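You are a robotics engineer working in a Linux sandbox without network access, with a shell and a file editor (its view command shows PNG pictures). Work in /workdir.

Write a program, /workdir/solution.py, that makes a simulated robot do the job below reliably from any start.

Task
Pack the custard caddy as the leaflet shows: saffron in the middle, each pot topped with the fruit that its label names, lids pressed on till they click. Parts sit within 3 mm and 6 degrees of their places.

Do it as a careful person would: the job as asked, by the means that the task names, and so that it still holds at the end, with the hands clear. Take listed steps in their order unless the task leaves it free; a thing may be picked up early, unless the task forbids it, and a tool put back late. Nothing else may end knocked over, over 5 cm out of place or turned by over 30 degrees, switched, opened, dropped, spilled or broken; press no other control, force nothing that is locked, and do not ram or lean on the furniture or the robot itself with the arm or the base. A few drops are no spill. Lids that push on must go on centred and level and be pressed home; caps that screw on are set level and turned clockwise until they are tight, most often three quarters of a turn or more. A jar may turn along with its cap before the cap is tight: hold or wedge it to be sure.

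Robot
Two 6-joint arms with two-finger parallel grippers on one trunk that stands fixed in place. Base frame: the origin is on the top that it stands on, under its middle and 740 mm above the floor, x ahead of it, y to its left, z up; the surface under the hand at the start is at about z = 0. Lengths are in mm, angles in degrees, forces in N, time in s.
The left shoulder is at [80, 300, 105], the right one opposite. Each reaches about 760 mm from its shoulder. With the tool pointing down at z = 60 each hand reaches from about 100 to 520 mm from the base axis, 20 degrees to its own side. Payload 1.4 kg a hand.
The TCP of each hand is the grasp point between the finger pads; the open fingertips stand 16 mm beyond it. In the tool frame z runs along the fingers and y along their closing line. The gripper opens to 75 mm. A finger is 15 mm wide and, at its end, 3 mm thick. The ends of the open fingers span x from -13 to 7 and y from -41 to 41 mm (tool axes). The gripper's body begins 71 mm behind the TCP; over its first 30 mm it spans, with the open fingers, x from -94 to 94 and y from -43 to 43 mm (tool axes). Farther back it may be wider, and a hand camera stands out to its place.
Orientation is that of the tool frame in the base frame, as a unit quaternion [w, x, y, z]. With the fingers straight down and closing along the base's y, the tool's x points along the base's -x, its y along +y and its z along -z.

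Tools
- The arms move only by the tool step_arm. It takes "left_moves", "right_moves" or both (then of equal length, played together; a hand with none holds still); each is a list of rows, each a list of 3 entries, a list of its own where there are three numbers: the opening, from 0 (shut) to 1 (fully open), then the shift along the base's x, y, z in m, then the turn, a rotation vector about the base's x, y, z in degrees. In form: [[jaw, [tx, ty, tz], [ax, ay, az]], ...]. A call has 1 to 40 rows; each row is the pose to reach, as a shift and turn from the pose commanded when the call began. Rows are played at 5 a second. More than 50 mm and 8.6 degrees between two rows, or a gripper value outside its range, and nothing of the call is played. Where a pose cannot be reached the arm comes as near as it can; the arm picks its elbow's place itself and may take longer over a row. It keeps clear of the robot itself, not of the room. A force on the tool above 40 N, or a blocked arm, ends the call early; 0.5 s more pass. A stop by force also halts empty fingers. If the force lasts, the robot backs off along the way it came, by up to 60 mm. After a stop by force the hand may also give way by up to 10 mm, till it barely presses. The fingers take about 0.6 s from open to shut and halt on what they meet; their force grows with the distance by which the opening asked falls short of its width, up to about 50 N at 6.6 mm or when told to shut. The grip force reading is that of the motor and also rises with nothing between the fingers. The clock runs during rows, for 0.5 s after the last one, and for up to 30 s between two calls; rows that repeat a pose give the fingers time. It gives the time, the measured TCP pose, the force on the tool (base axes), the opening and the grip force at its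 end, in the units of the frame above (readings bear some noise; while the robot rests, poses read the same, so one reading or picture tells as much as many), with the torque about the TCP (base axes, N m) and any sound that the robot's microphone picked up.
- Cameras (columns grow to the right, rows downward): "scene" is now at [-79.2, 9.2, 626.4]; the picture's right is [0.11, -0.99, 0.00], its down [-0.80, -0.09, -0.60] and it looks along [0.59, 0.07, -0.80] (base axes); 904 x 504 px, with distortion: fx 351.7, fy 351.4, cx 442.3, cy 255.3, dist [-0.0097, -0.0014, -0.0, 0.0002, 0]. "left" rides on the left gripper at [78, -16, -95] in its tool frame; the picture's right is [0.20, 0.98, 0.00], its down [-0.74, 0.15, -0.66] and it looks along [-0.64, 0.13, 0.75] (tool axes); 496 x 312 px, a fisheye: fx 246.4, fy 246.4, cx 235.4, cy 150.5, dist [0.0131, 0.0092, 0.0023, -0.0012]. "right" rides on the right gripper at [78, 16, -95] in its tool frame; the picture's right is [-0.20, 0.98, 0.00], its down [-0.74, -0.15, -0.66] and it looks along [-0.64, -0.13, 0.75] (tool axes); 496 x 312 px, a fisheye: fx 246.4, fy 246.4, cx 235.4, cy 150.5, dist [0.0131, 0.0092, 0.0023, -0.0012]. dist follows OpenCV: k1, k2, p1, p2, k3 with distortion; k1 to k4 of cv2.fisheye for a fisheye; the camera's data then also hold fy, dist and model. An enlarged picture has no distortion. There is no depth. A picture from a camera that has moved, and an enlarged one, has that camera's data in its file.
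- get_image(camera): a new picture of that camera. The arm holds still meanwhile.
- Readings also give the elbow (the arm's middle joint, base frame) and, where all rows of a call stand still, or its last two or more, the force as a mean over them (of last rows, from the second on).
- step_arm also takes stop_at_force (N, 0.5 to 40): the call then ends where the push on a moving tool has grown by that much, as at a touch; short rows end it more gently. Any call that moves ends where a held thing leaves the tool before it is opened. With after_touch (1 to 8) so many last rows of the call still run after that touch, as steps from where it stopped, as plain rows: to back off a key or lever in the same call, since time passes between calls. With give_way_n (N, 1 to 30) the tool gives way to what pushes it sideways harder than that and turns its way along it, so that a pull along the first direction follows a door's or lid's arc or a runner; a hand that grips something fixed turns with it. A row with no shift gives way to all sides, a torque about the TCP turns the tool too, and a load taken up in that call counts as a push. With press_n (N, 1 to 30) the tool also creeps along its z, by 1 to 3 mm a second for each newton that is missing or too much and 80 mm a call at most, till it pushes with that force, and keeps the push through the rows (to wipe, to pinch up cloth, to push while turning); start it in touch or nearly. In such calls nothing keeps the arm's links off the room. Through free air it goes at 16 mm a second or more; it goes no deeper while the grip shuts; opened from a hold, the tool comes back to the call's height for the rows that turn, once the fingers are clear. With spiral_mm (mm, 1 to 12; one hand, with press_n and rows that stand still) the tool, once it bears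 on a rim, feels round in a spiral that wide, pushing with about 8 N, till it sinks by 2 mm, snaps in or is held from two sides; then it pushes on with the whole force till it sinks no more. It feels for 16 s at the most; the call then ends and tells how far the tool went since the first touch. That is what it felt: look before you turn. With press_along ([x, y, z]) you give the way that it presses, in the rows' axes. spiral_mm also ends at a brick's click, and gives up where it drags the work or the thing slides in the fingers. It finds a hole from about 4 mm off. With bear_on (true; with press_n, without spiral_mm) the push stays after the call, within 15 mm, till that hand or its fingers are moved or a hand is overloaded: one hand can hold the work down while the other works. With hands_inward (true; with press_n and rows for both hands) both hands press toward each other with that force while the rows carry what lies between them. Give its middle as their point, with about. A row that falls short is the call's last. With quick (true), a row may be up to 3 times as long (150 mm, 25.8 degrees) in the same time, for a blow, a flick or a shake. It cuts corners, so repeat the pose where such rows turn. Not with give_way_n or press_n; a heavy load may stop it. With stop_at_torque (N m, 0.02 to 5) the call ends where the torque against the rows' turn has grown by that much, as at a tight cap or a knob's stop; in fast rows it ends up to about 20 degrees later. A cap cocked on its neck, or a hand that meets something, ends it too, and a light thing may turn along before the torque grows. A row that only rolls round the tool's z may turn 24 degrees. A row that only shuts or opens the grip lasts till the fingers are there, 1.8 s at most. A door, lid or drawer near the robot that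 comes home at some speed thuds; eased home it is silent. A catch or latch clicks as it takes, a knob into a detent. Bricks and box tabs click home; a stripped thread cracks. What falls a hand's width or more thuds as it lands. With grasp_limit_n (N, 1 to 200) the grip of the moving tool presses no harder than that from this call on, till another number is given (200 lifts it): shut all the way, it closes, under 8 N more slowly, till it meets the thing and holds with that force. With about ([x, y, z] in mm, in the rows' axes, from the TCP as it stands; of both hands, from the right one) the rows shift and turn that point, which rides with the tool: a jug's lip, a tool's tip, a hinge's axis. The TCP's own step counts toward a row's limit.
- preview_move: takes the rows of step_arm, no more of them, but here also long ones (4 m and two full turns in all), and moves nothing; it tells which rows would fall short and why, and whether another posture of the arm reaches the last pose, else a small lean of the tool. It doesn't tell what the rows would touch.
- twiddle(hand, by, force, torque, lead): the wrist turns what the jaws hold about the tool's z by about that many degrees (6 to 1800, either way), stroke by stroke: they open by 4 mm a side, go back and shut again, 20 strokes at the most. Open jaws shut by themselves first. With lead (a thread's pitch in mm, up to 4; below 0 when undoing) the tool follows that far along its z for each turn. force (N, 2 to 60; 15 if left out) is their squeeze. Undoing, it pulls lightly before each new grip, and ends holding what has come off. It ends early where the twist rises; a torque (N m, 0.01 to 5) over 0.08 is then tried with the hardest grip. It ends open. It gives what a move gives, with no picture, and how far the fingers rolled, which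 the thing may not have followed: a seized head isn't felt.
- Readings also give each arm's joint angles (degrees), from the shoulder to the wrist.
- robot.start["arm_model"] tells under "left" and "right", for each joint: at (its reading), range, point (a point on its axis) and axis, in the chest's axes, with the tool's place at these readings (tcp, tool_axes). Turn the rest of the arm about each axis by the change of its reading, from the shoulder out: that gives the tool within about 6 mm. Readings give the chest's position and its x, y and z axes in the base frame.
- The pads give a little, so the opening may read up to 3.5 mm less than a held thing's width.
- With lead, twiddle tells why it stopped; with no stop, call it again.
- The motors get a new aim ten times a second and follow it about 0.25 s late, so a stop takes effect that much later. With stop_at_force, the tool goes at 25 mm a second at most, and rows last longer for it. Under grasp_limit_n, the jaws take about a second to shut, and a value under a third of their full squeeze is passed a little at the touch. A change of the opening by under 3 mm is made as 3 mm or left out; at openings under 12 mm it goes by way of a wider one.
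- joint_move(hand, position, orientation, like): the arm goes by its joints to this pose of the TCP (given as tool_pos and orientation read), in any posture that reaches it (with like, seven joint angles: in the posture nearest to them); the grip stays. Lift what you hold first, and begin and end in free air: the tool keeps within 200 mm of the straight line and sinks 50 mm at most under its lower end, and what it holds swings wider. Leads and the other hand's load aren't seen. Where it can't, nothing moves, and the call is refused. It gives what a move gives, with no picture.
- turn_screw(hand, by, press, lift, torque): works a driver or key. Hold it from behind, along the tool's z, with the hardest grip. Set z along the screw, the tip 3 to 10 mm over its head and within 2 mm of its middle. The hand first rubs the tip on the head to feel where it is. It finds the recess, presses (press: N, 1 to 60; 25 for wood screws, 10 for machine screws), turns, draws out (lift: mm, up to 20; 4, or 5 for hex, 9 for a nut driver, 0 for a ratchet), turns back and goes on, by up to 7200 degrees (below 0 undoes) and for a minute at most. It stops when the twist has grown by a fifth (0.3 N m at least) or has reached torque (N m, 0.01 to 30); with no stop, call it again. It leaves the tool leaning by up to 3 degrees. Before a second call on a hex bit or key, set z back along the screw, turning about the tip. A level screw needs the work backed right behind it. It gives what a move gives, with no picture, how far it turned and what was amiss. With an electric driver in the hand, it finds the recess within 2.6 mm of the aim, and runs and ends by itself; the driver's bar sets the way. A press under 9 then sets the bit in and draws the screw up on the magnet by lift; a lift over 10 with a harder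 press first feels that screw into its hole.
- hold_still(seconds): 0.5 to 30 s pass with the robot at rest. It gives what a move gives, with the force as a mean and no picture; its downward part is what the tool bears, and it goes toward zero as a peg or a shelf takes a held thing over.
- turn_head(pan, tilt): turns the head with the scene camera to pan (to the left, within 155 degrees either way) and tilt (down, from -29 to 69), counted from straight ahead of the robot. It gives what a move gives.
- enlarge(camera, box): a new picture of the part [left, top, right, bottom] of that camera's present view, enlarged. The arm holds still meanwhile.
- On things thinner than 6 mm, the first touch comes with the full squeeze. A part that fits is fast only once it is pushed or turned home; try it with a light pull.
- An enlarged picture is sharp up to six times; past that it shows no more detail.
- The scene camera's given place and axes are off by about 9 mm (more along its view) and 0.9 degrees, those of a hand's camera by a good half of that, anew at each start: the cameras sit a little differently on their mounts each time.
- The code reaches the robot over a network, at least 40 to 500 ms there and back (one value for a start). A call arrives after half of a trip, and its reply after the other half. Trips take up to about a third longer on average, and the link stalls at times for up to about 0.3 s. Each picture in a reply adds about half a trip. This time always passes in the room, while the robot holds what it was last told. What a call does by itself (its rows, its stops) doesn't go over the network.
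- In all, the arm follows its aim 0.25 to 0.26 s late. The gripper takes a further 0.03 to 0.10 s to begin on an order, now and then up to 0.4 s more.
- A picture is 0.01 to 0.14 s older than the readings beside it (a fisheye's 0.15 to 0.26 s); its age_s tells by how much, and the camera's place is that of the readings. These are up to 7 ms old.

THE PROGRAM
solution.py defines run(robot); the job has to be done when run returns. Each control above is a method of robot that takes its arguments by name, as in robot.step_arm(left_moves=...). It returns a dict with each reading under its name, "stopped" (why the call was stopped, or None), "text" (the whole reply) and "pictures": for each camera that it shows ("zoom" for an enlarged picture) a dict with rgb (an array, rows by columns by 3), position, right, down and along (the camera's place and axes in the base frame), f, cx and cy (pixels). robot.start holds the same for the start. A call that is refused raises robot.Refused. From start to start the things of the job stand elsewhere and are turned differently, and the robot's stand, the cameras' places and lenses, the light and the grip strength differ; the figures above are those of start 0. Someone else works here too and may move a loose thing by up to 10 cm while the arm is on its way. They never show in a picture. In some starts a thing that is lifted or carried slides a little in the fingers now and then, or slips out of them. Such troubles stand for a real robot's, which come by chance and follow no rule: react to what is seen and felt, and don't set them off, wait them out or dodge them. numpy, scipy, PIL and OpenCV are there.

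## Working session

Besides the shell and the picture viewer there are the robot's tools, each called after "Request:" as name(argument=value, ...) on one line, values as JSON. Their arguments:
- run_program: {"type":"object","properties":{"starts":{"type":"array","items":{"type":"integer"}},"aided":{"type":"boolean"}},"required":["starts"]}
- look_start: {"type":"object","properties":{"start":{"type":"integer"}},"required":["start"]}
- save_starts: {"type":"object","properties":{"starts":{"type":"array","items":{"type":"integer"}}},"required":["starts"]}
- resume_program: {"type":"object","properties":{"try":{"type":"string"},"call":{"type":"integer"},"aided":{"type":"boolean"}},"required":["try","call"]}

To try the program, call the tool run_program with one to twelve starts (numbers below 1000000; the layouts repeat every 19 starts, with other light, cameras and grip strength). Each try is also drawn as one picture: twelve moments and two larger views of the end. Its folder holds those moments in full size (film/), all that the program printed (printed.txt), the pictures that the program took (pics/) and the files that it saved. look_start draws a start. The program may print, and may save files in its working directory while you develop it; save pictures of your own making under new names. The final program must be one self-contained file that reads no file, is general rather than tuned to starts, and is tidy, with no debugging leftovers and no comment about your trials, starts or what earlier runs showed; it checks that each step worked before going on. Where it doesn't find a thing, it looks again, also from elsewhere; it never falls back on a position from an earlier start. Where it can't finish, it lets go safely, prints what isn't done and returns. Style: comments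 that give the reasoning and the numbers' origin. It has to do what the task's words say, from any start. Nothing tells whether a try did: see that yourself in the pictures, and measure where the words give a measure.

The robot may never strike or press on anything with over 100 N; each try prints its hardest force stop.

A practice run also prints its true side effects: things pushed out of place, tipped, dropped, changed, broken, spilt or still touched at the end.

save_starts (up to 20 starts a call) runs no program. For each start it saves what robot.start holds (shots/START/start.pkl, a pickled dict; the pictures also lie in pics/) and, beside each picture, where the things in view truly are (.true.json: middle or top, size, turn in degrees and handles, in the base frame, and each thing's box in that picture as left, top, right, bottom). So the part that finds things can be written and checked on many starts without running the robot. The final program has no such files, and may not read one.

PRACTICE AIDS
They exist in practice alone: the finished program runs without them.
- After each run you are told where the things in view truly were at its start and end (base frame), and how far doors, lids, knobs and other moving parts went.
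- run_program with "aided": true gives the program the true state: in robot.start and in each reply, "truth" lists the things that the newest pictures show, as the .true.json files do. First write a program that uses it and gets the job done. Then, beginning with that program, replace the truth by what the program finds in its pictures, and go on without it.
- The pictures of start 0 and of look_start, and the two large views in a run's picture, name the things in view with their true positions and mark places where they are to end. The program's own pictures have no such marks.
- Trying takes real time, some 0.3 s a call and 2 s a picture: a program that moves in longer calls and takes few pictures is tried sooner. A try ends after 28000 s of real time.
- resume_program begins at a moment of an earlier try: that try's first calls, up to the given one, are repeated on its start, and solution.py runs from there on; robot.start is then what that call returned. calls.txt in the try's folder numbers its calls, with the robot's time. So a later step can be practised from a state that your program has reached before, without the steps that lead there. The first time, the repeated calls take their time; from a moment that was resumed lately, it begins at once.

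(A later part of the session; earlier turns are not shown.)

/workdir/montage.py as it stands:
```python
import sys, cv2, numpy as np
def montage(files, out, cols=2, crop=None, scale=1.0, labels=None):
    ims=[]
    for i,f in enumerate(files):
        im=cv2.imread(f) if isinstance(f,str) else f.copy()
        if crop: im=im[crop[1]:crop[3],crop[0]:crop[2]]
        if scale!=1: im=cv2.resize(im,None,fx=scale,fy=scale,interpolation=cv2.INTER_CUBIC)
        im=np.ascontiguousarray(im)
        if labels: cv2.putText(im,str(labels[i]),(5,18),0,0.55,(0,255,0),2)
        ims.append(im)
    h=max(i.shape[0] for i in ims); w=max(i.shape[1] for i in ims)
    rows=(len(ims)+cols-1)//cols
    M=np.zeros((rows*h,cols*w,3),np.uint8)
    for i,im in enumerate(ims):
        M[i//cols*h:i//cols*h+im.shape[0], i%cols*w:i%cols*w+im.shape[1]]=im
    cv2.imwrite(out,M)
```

View /workdir/tmp/m0.png

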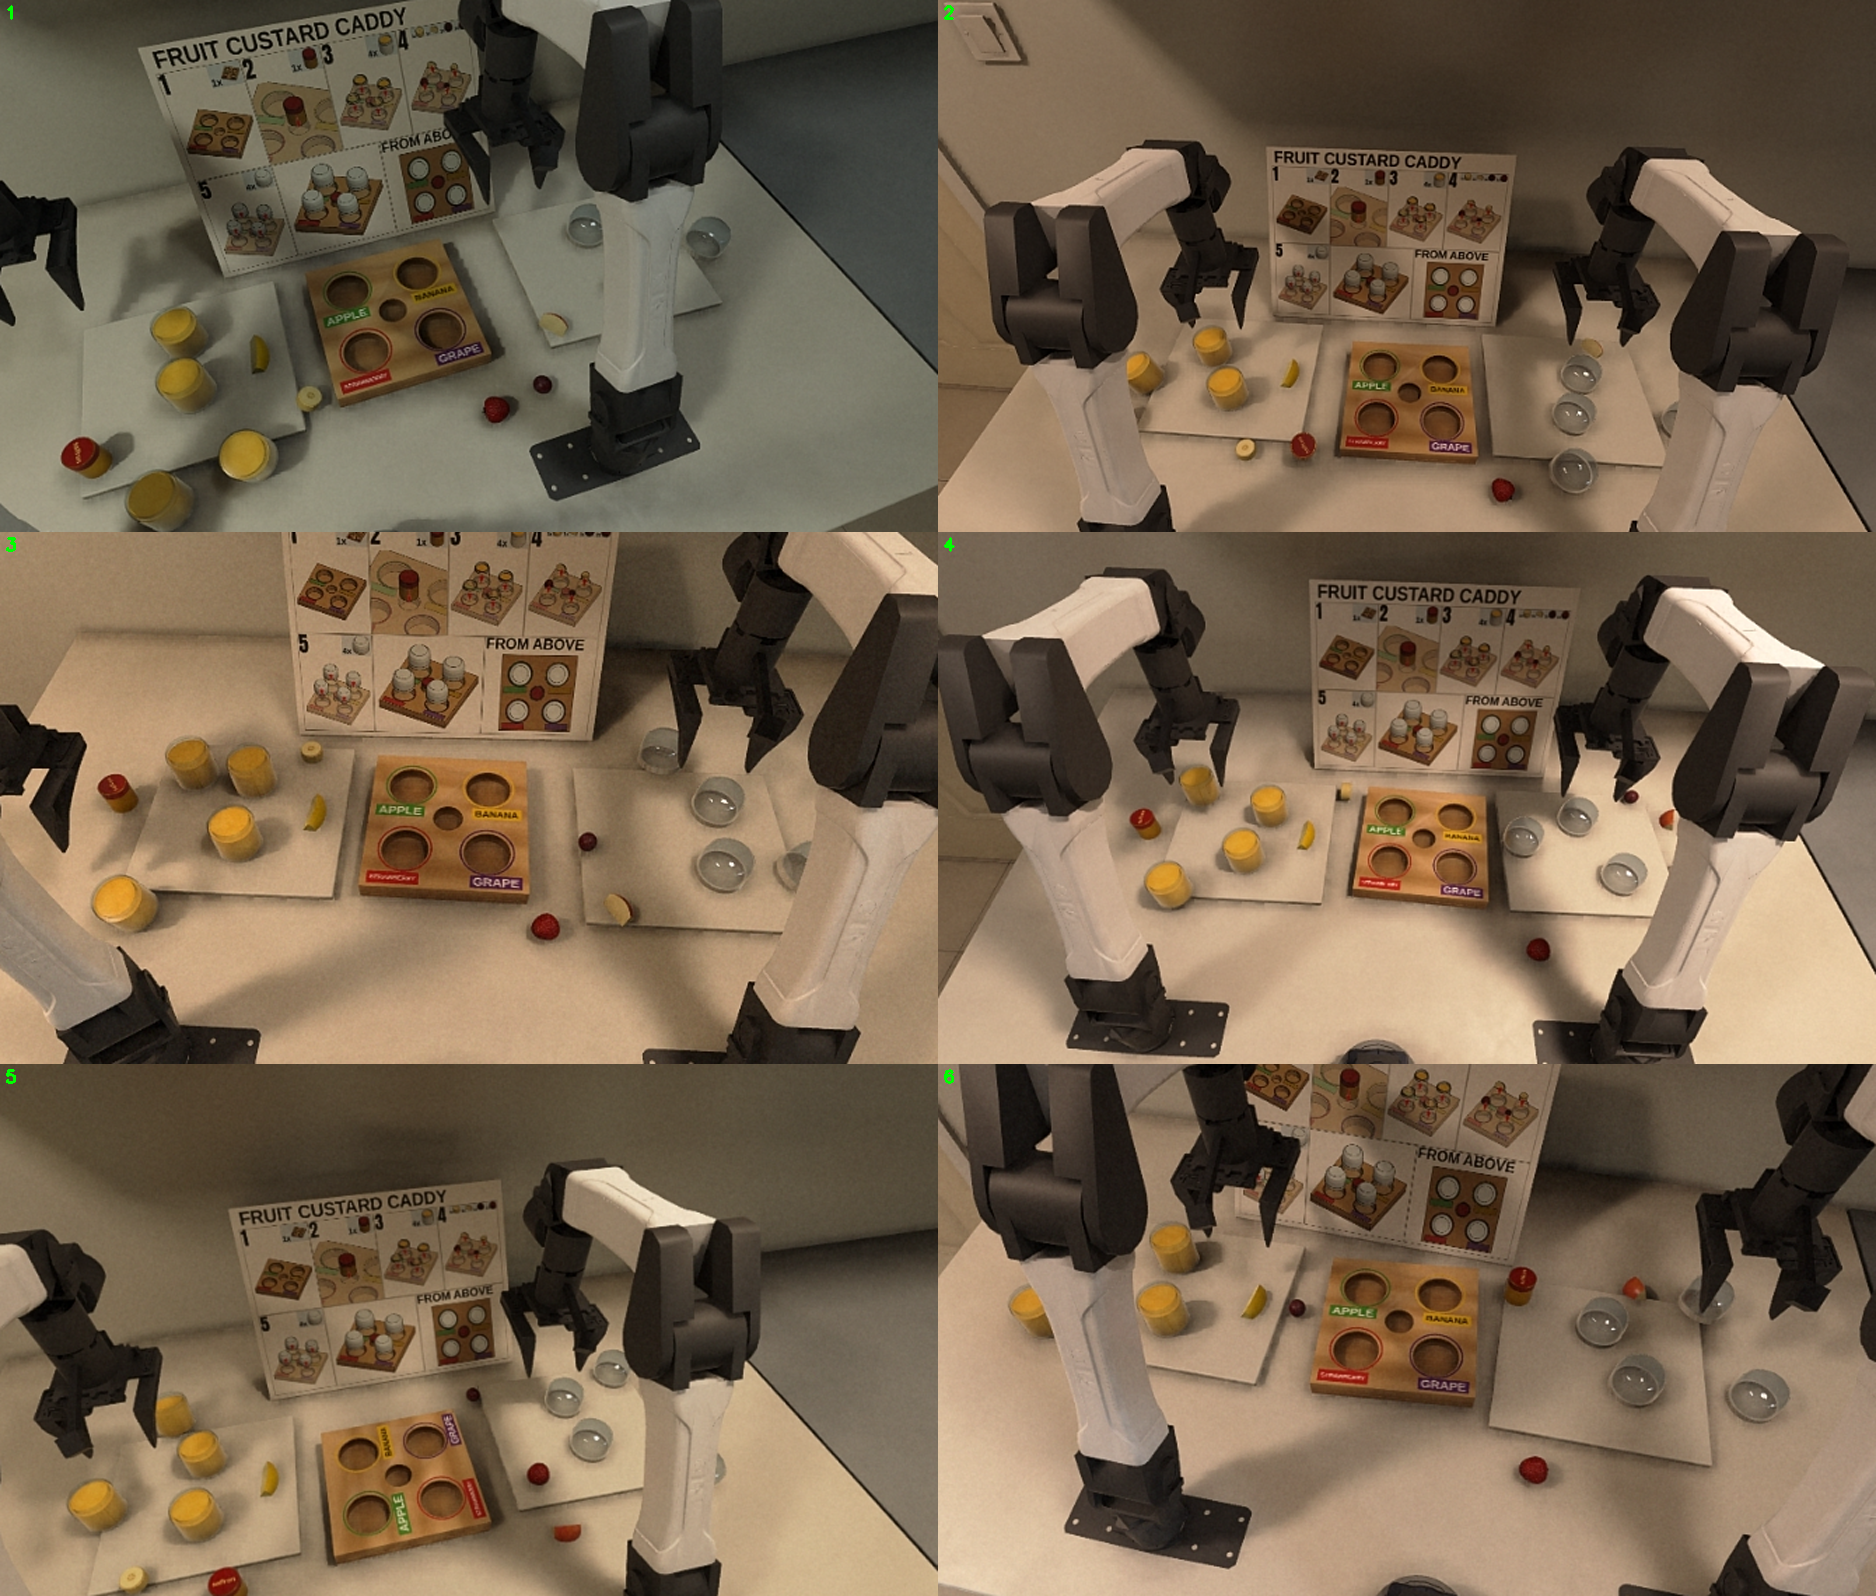

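View /workdir/tmp/m1.png

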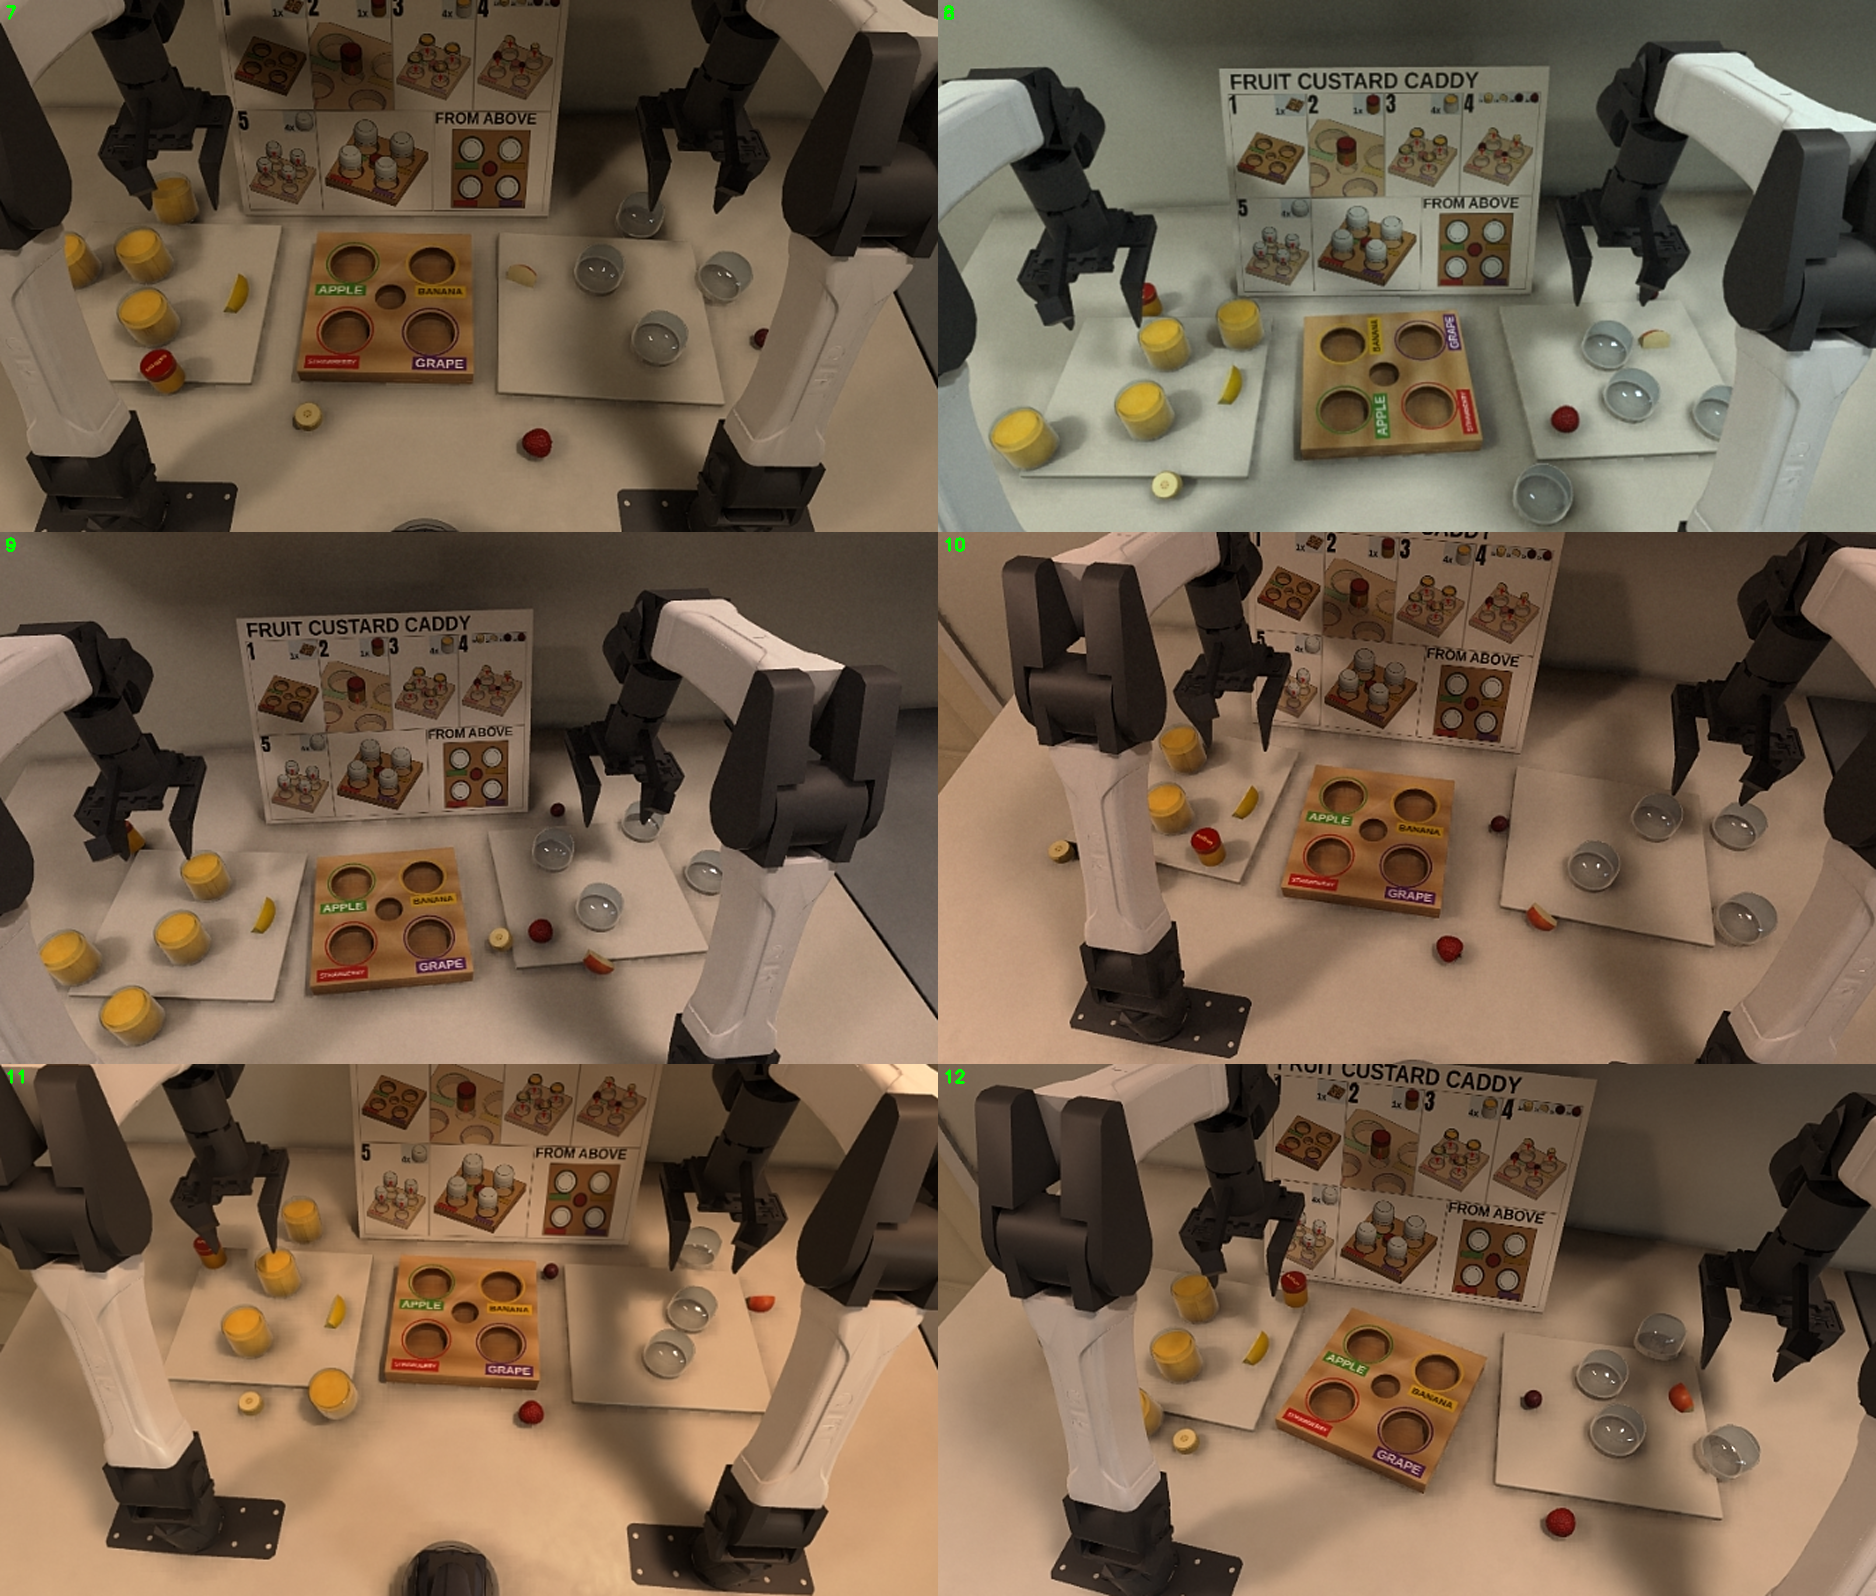

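View /workdir/tmp/m2.png

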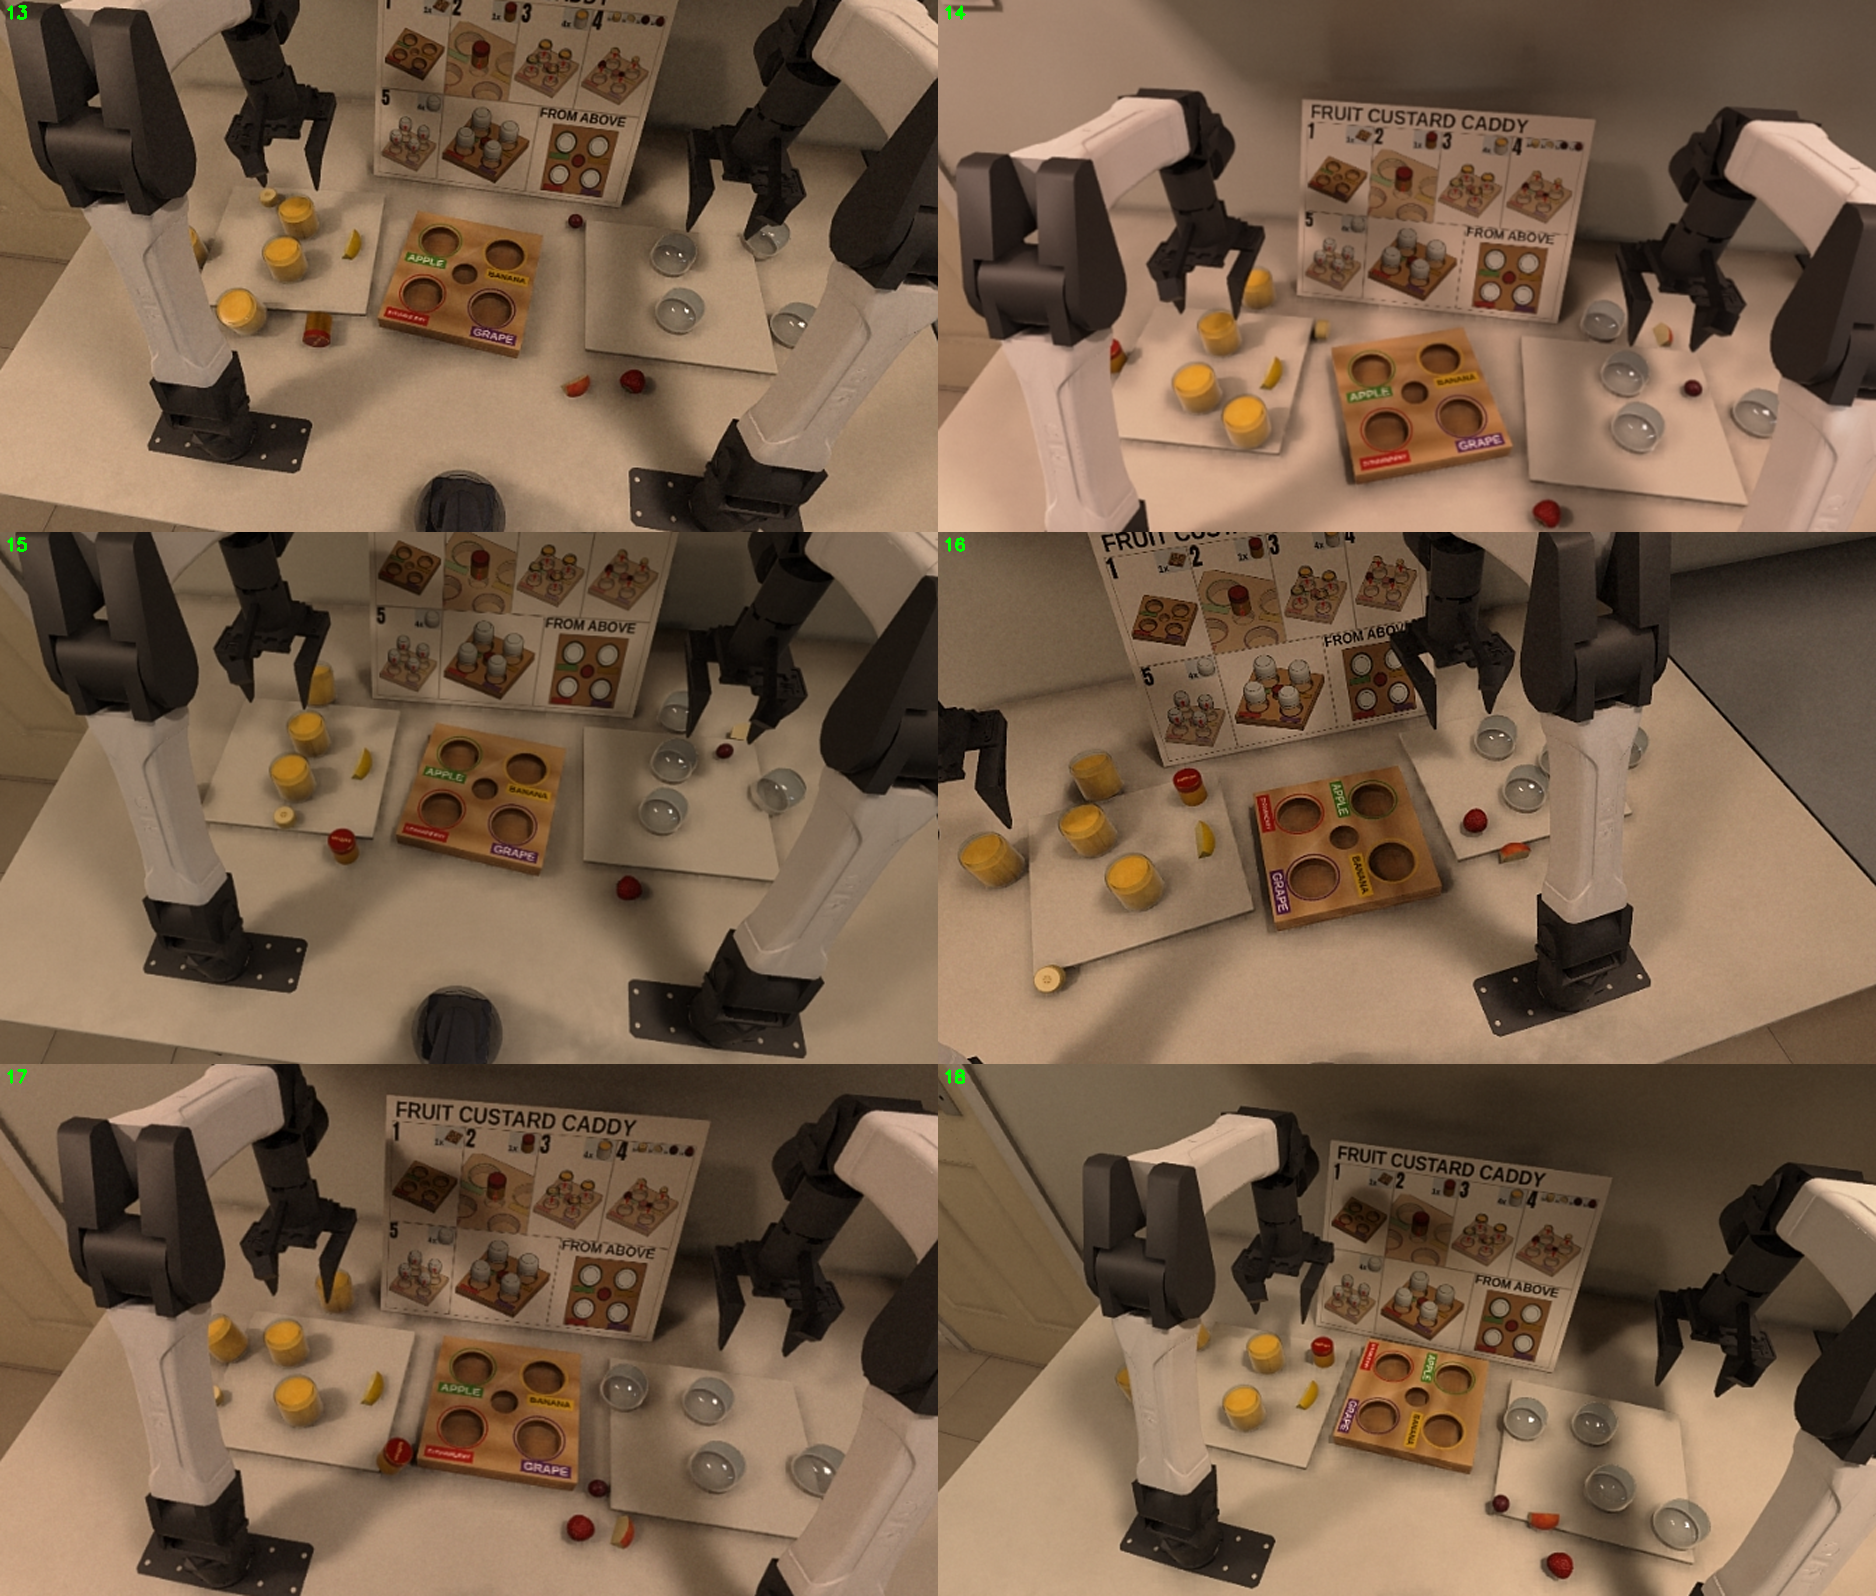

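```bash
cd /workdir; cat > solution.py <<'E'
import numpy as np, time, os, sys
def run(robot):
    print(os.getcwd(), os.listdir('.'), sys.version)
    print([a for a in dir(robot) if not a.startswith('__')])
    print(robot.start.get('truth'))
    for cam,box in [('scene',[385,55,595,215]),('scene',[385,70,490,145]),('scene',[485,75,590,150]),('scene',[385,135,500,210]),('scene',[490,140,580,212]),('scene',[400,205,525,312]),('scene',[305,175,400,310]),('scene',[535,210,630,300]),('left',[140,40,240,150]),('right',[240,35,335,135])]:
        r=robot.enlarge(camera=cam,box=box)
        print(r['text'], [k for k in r], {k:(v if k!='rgb' else v.shape) for k,v in r['pictures']['zoom'].items()})
    r=robot.step_arm(left_moves=[[1,[0,0,0.03],[0,0,0]]])
    print(r['text'], list(r['pictures']), r.get('truth'))
    r=robot.hold_still(seconds=0.5)
    print(r['text'], list(r['pictures']))
    r=robot.preview_move(left_moves=[[1,[0.3,0,0.03],[0,0,0]]])
    print(r)
E
```

```text
(no output)
```

Request:
run_program(starts=[0], aided=true)

```text
start 0: the program ran to its end; ended at 4 s after 13 calls; force stops 0; side effects: none; picture: runs/002_start0/film.png
truly, at the start (base frame, mm): custard caddy middle [363.0, 12.0, 15.0], turned -98.0 degrees; saffron tin middle [507.0, 365.0, 24.0], turned 95.0 degrees; custard pot middle [252.0, 399.0, 37.0], turned -126.0 degrees; custard pot middle [318.0, 271.0, 37.0], turned 90.0 degrees; custard pot middle [428.0, 454.0, 27.0], turned 8.0 degrees; custard pot middle [418.0, 271.0, 37.0], turned 90.0 degrees; ripe strawberry middle [203.0, -130.0, 14.0], turned 112.0 degrees; seedless grape middle [500.0, -259.0, 11.0], turned -29.0 degrees; apple piece middle [344.0, -179.0, 21.0], turned 54.0 degrees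; banana slice middle [239.0, 218.0, 14.0], turned 165.0 degrees; dome lid middle [345.0, -267.0, 32.0], turned -3.0 degrees; dome lid middle [298.0, -455.0, 22.0], turned 41.0 degrees; dome lid middle [418.0, -261.0, 32.0], turned 89.0 degrees; dome lid middle [420.0, -441.0, 22.0], turned 89.0 degrees; pot board middle [368.0, 275.0, 5.0], turned -90.0 degrees; lid board middle [368.0, -264.0, 5.0], turned -91.0 degrees
truly, at the end (base frame, mm): custard caddy middle [363.0, 12.0, 15.0], turned -98.0 degrees; saffron tin middle [507.0, 365.0, 24.0], turned 95.0 degrees; custard pot middle [252.0, 399.0, 37.0], turned -126.0 degrees; custard pot middle [318.0, 271.0, 37.0], turned 90.0 degrees; custard pot middle [428.0, 454.0, 27.0], turned 8.0 degrees; custard pot middle [418.0, 271.0, 37.0], turned 90.0 degrees; ripe strawberry middle [203.0, -130.0, 14.0], turned 112.0 degrees; seedless grape middle [500.0, -259.0, 11.0], turned -29.0 degrees; apple piece middle [344.0, -179.0, 21.0], turned 54.0 degrees; banana slice middle [239.0, 218.0, 14.0], turned 165.0 degrees; dome lid middle [345.0, -267.0, 32.0], turned -3.0 degrees; dome lid middle [298.0, -455.0, 22.0], turned 41.0 degrees; dome lid middle [418.0, -261.0, 32.0], turned 89.0 degrees; dome lid middle [420.0, -441.0, 22.0], turned 89.0 degrees; lid board middle [368.0, -264.0, 5.0], turned -91.0 degrees; pot board middle [368.0, 275.0, 5.0], turned -90.0 degrees
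e shoulder); short by 292.0 mm and 0.0 degrees; no clear posture reaches the last pose from here)', 'left hand would fall short': 'row 1 (row 1: joint 4 at its end (1 is at the shoulder); short by 292.0 mm and 0.0 degrees; no clear posture reaches the last pose from here)', 'truth': [{'name': 'custard caddy', 'centre': [363.0, 12.0, 15.0], 'size': [200.0, 205.0, 29.0], 'yaw': -98.0, 'tilt': 0, 'foot_top_z': [0.0, 29.0]}, {'name': 'saffron tin', 'centre': [507.0, 365.0, 24.0], 'size': [36.0, 36.0, 39.0], 'yaw': 95.0, 'tilt': 20, 'foot_top_z': [-1.0, 49.0]}, {'name': 'custard pot', 'centre': [252.0, 399.0, 37.0], 'size': [56.0, 56.0, 53.0], 'yaw': -126.0, 'tilt': 0, 'foot_top_z': [10.0, 63.0]}, {'name': 'custard pot', 'centre': [318.0, 271.0, 37.0], 'size': [56.0, 56.0, 53.0], 'yaw': 90.0, 'tilt': 0, 'foot_top_z': [10.0, 63.0]}, {'name': 'custard pot', 'centre': [428.0, 454.0, 27.0], 'size': [56.0, 56.0, 53.0], 'yaw': 8.0, 'tilt': 0, 'foot_top_z': [0.0, 53.0]}, {'name': 'custard pot', 'centre': [418.0, 271.0, 37.0], 'size': [56.0, 56.0, 53.0], 'yaw': 90.0, 'tilt': 0, 'foot_top_z': [10.0, 63.0]}, {'name': 'ripe strawberry', 'centre': [203.0, -130.0, 14.0], 'size': [31.0, 31.0, 29.0], 'yaw': 112.0, 'tilt': 0, 'foot_top_z': [0.0, 29.0]}, {'name': 'seedless grape', 'centre': [500.0, -259.0, 11.0], 'size': [25.0, 22.0, 22.0], 'yaw': -29.0, 'tilt': 0, 'foot_top_z': [0.0, 22.0]}, {'name': 'apple piece', 'centre': [344.0, -179.0, 21.0], 'size': [36.0, 24.0, 22.0], 'yaw': 54.0, 'tilt': 0, 'foot_top_z': [10.0, 32.0]}, {'name': 'banana slice', 'centre': [239.0, 218.0, 14.0], 'size': [29.0, 29.0, 16.0], 'yaw': 165.0, 'tilt': 33, 'foot_top_z': [-2.0, 30.0]}, {'name': 'dome lid', 'centre': [345.0, -267.0, 32.0], 'size': [59.0, 59.0, 43.0], 'yaw': -3.0, 'tilt': 0, 'foot_top_z': [10.0, 53.0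]}, {'name': 'dome lid', 'centre': [298.0, -455.0, 22.0], 'size': [59.0, 59.0, 43.0], 'yaw': 41.0, 'tilt': 0, 'foot_top_z': [0.0, 43.0]}, {'name': 'dome lid', 'centre': [418.0, -261.0, 32.0], 'size': [59.0, 59.0, 43.0], 'yaw': 89.0, 'tilt': 0, 'foot_top_z': [10.0, 53.0]}, {'name': 'dome lid', 'centre': [420.0, -441.0, 22.0], 'size': [59.0, 59.0, 43.0], 'yaw': 89.0, 'tilt': 0, 'foot_top_z': [0.0, 43.0]}, {'name': 'lid board', 'centre': [368.0, -264.0, 5.0], 'size': [260.0, 240.0, 10.0], 'yaw': -91.0, 'tilt': 0, 'foot_top_z': [0.0, 10.0]}, {'name': 'pot board', 'centre': [368.0, 275.0, 5.0], 'size': [260.0, 240.0, 10.0], 'yaw': -90.0, 'tilt': 0, 'foot_top_z': [0.0, 10.0]}], 'pictures': {}}
```

```bash
cd /workdir; ls -R runs/002_start0 | head -60; cut -c1-600 runs/002_start0/printed.txt | awk 'NR<=2 || (NR>3 && NR<10)'; echo ...; cut -c1-300 runs/002_start0/printed.txt | tail -42; cat runs/002_start0/calls.txt | cut -c1-200
```

```text
runs/002_start0:
calls.txt
film
film.png
pics
printed.txt
solution.py

runs/002_start0/film:
00_0s.png
01_0s.png
02_0s.png
03_0s.png
04_0s.png
05_0s.png
06_4s.png
07_4s.png
08_4s.png
09_4s.png
10_4s.png
11_4s.png

runs/002_start0/pics:
000_left.json
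000_left.png
000_right.json
000_right.png
000_scene.json
000_scene.png
001_zoom.json
001_zoom.png
002_zoom.json
002_zoom.png
003_zoom.json
003_zoom.png
004_zoom.json
004_zoom.png
005_zoom.json
005_zoom.png
006_zoom.json
006_zoom.png
007_zoom.json
007_zoom.png
008_zoom.json
008_zoom.png
009_zoom.json
009_zoom.png
010_zoom.json
010_zoom.png
/workdir/runs/002_start0 ['.link', 'solution.py', 'printed.txt', 'pics'] 3.13.15 (main, Aug  5 2026, 12:25:43) [GCC 15.3.0]
['Refused', '_answer', '_n', 'start']
3.14 times; it has an f, cx and cy of its own ['stopped', 'text', '3.14 times; it has an f, cx and cy of its own', 'truth', 'pictures'] {'position': array([-79.2,   9.2, 626.4]), 'right': array([ 0.1128, -0.9936,  0.    ]), 'down': array([-0.7978, -0.0906, -0.5961]), 'along': array([ 0.5923,  0.0673, -0.8029]), 'f': 1105.6, 'cx': 301.1, 'cy': 633.3, 'age_s': 0.017, 'rgb': (506, 904, 3)}
6.70 times; it has an f, cx and cy of its own ['stopped', 'text', '6.70 times; it has an f, cx and cy of its own', 'truth', 'pictures'] {'position': array([-79.2,   9.2, 626.4]), 'right': array([ 0.1128, -0.9936,  0.    ]), 'down': array([-0.7978, -0.0906, -0.5961]), 'along': array([ 0.5923,  0.0673, -0.8029]), 'f': 2357.1, 'cx': 484.4, 'cy': 1247.0, 'age_s': 0.02, 'rgb': (506, 904, 3)}
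6.69 times; it has an f, cx and cy of its own ['stopped', 'text', '6.69 times; it has an f, cx and cy of its own', 'truth', 'pictures'] {'position': array([-79.2,   9.2, 626.4]), 'right': array([ 0.1128, -0.9936,  0.    ]), 'down': array([-0.7978, -0.0906, -0.5961]), 'along': array([ 0.5923,  0.0673, -0.8029]), 'f': 2351.8, 'cx': -187.1, 'cy': 1211.7, 'age_s': 0.033, 'rgb': (506, 904, 3)}
6.73 times; it has an f, cx and cy of its own ['stopped', 'text', '6.73 times; it has an f, cx and cy of its own', 'truth', 'pictures'] {'position': array([-79.2,   9.2, 626.4]), 'right': array([ 0.1128, -0.9936,  0.    ]), 'down': array([-0.7978, -0.0906, -0.5961]), 'along': array([ 0.5923,  0.0673, -0.8029]), 'f': 2367.8, 'cx': 450.8, 'cy': 811.6, 'age_s': 0.026, 'rgb': (506, 904, 3)}
7.00 times; it has an f, cx and cy of its own ['stopped', 'text', '7.00 times; it has an f, cx and cy of its own', 'truth', 'pictures'] {'position': array([-79.2,   9.2, 626.4]), 'right': array([ 0.1128, -0.9936,  0.    ]), 'down': array([-0.7978, -0.0906, -0.5961]), 'along': array([ 0.5923,  0.0673, -0.8029]), 'f': 2462.6, 'cx': -198.4, 'cy': 810.1, 'age_s': 0.026, 'rgb': (506, 904, 3)}
4.73 times; it has an f, cx and cy of its own ['stopped', 'text', '4.73 times; it has an f, cx and cy of its own', 'truth', 'pictures'] {'position': array([-79.2,   9.2, 626.4]), 'right': array([ 0.1128, -0.9936,  0.    ]), 'down': array([-0.7978, -0.0906, -0.5961]), 'along': array([ 0.5923,  0.0673, -0.8029]), 'f': 1662.0, 'cx': 356.5, 'cy': 237.8, 'age_s': 0.026, 'rgb': (506, 904, 3)}
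...
left_orientation: [-0.002, 0.001, 1.0, -0.003]
left_force: [-4.8, 0.4, -2.2]
left_wrist_torque: [0.0, -0.07, -0.02]
left_gripper_width: 75.0
left_finger_force: 0.0
left_joint angles: [0.3, 26.1, 0.0, 67.3, 86.9, 89.7, 0.2]
left_elbow: [195.9, 299.0, 342.0]
right_tool_pos: [395.3, -296.1, 122.3]
right_orientation: [-0.022, 0.0, 1.0, 0.003]
right_force: [0.4, -0.6, 0.4]
right_wrist_torque: [-0.01, 0.0, -0.03]
right_gripper_width: 75.0
right_finger_force: 0.0
right_joint angles: [0.4, 26.5, 0.0, 72.8, 83.1, 89.6, 0.4]
right_elbow: [198.0, -299.0, 341.4]
left joints allow a turn about the tool's z of: [120.0, -120.0]
chest position: [-0.1, 0.1, 104.8]
chest axes: [[1.0, 0.0, 0.0], [0.0, 1.0, 0.0], [0.0, 0.0, 1.0]]
head pan, tilt: [6.5, 53.4] [] [{'name': 'custard caddy', 'centre': [363.0, 12.0, 15.0], 'size': [200.0, 205.0, 29.0], 'yaw': -98.0, 'tilt': 0, 'foot_top_z': [0.0, 29.0]}, {'name': 'saffron tin', 'centre': [507.0, 365.0, 24.0], 'size': [36.0, 36.0, 39.0], 'yaw': 95.0, 'tilt': 20, 'foot_top_z': [-1.0
t: 3.7
left_tool_pos: [399.3, 297.0, 147.4]
left_orientation: [-0.002, 0.001, 1.0, -0.003]
left_force: [-1.9, 0.1, -1.6]
left_mean force: [-1.56, -0.23, -0.66]
left_wrist_torque: [-0.01, 0.0, 0.04]
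left_gripper_width: 75.0
left_finger_force: 0.0
left_joint angles: [0.3, 26.1, 0.0, 67.4, 86.8, 89.7, 0.2]
left_elbow: [195.9, 299.0, 342.0]
right_tool_pos: [395.3, -296.2, 122.3]
right_orientation: [-0.022, 0.0, 1.0, 0.003]
right_force: [0.2, 0.5, 0.2]
right_mean force: [0.24, -0.16, 0.05]
right_wrist_torque: [-0.01, 0.05, 0.0]
right_gripper_width: 75.0
right_finger_force: 0.0
right_joint angles: [0.4, 26.5, 0.0, 72.8, 83.1, 89.6, 0.4]
right_elbow: [198.0, -299.0, 341.4]
chest position: [-0.1, 0.1, 104.8]
chest axes: [[1.0, 0.0, 0.0], [0.0, 1.0, 0.0], [0.0, 0.0, 1.0]]
head pan, tilt: [6.5, 53.4] []
{'stopped': None, 'text': 'left hand would fall short: row 1 (row 1: joint 4 at its end (1 is at the shoulder); short by 292.0 mm and 0.0 degrees; no clear posture reaches the last pose from here)', 'left hand would fall short': 'row 1 (row 1: joint 4 at its end (1 is at the shoulder); short by 292.
1 0.1 s enlarge
2 0.3 s enlarge
3 0.5 s enlarge
4 0.6 s enlarge
5 0.8 s enlarge
6 1.0 s enlarge
7 1.2 s enlarge
8 1.4 s enlarge
9 1.6 s enlarge
10 1.8 s enlarge
11 2.6 s step_arm
12 3.7 s hold_still
13 3.8 s preview_move
```

View /workdir/runs/002_start0/film.png

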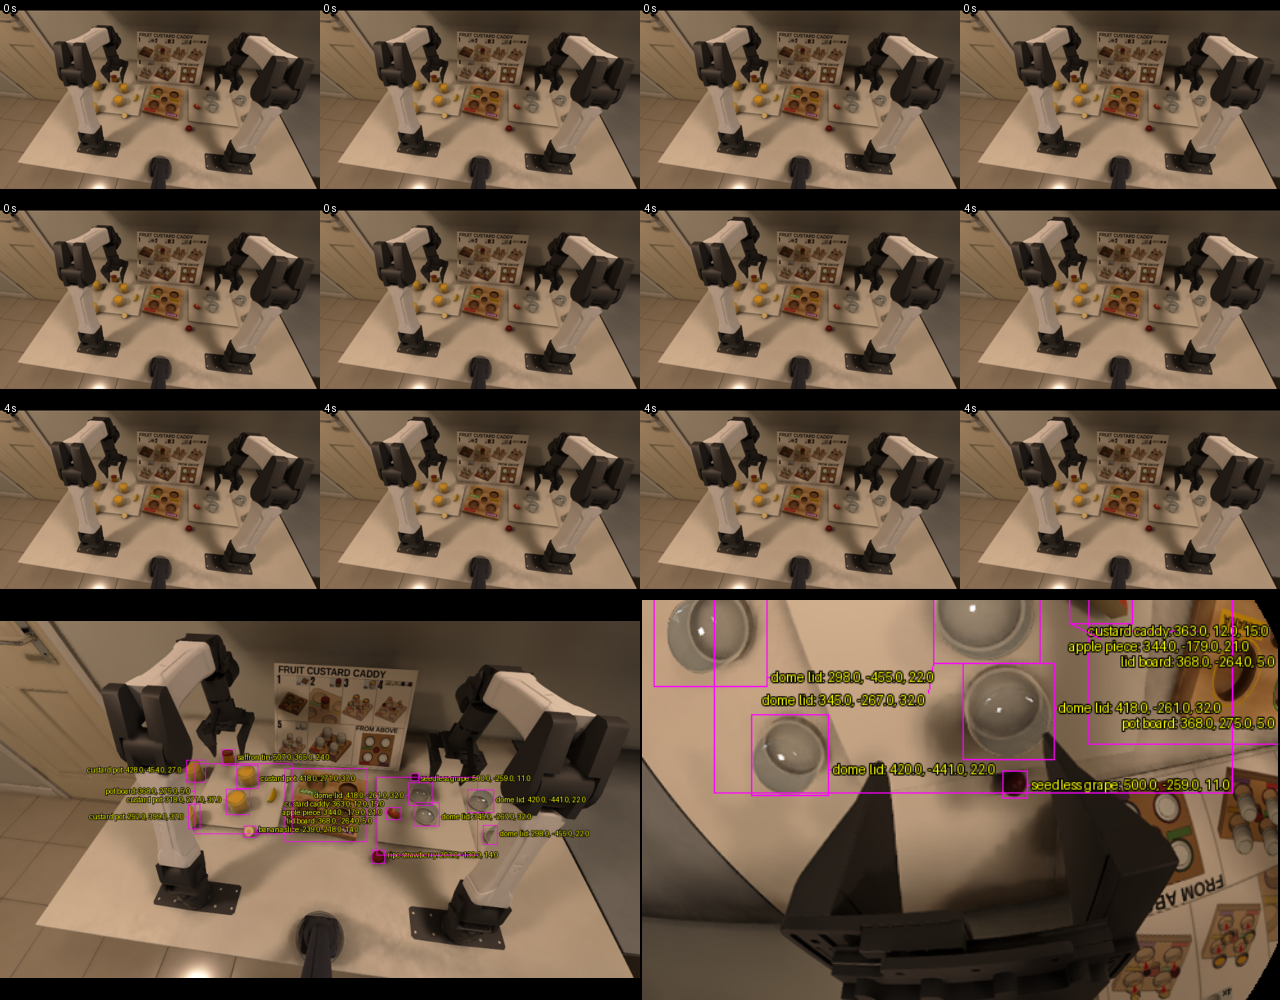

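```bash
cd /workdir; python3 -c "
from montage import *
p='runs/002_start0/pics/'
montage([p+f'{i:03d}_zoom.png' for i in (2,3,4,5)], 'tmp/a.png', cols=2)
montage([p+f'{i:03d}_zoom.png' for i in (6,7,8,9,10)], 'tmp/b.png', cols=2)
"; cat runs/002_start0/pics/009_zoom.json
```

```text
{"position": [322.3, 279.8, 211.7], "right": [-0.2001, 0.9798, -0.0028], "down": [0.7488, 0.1548, 0.6445], "along": [0.6319, 0.1268, -0.7646], "f": 984.8, "cx": 452.9, "cy": 497.8, "age_s": 0.188}
```

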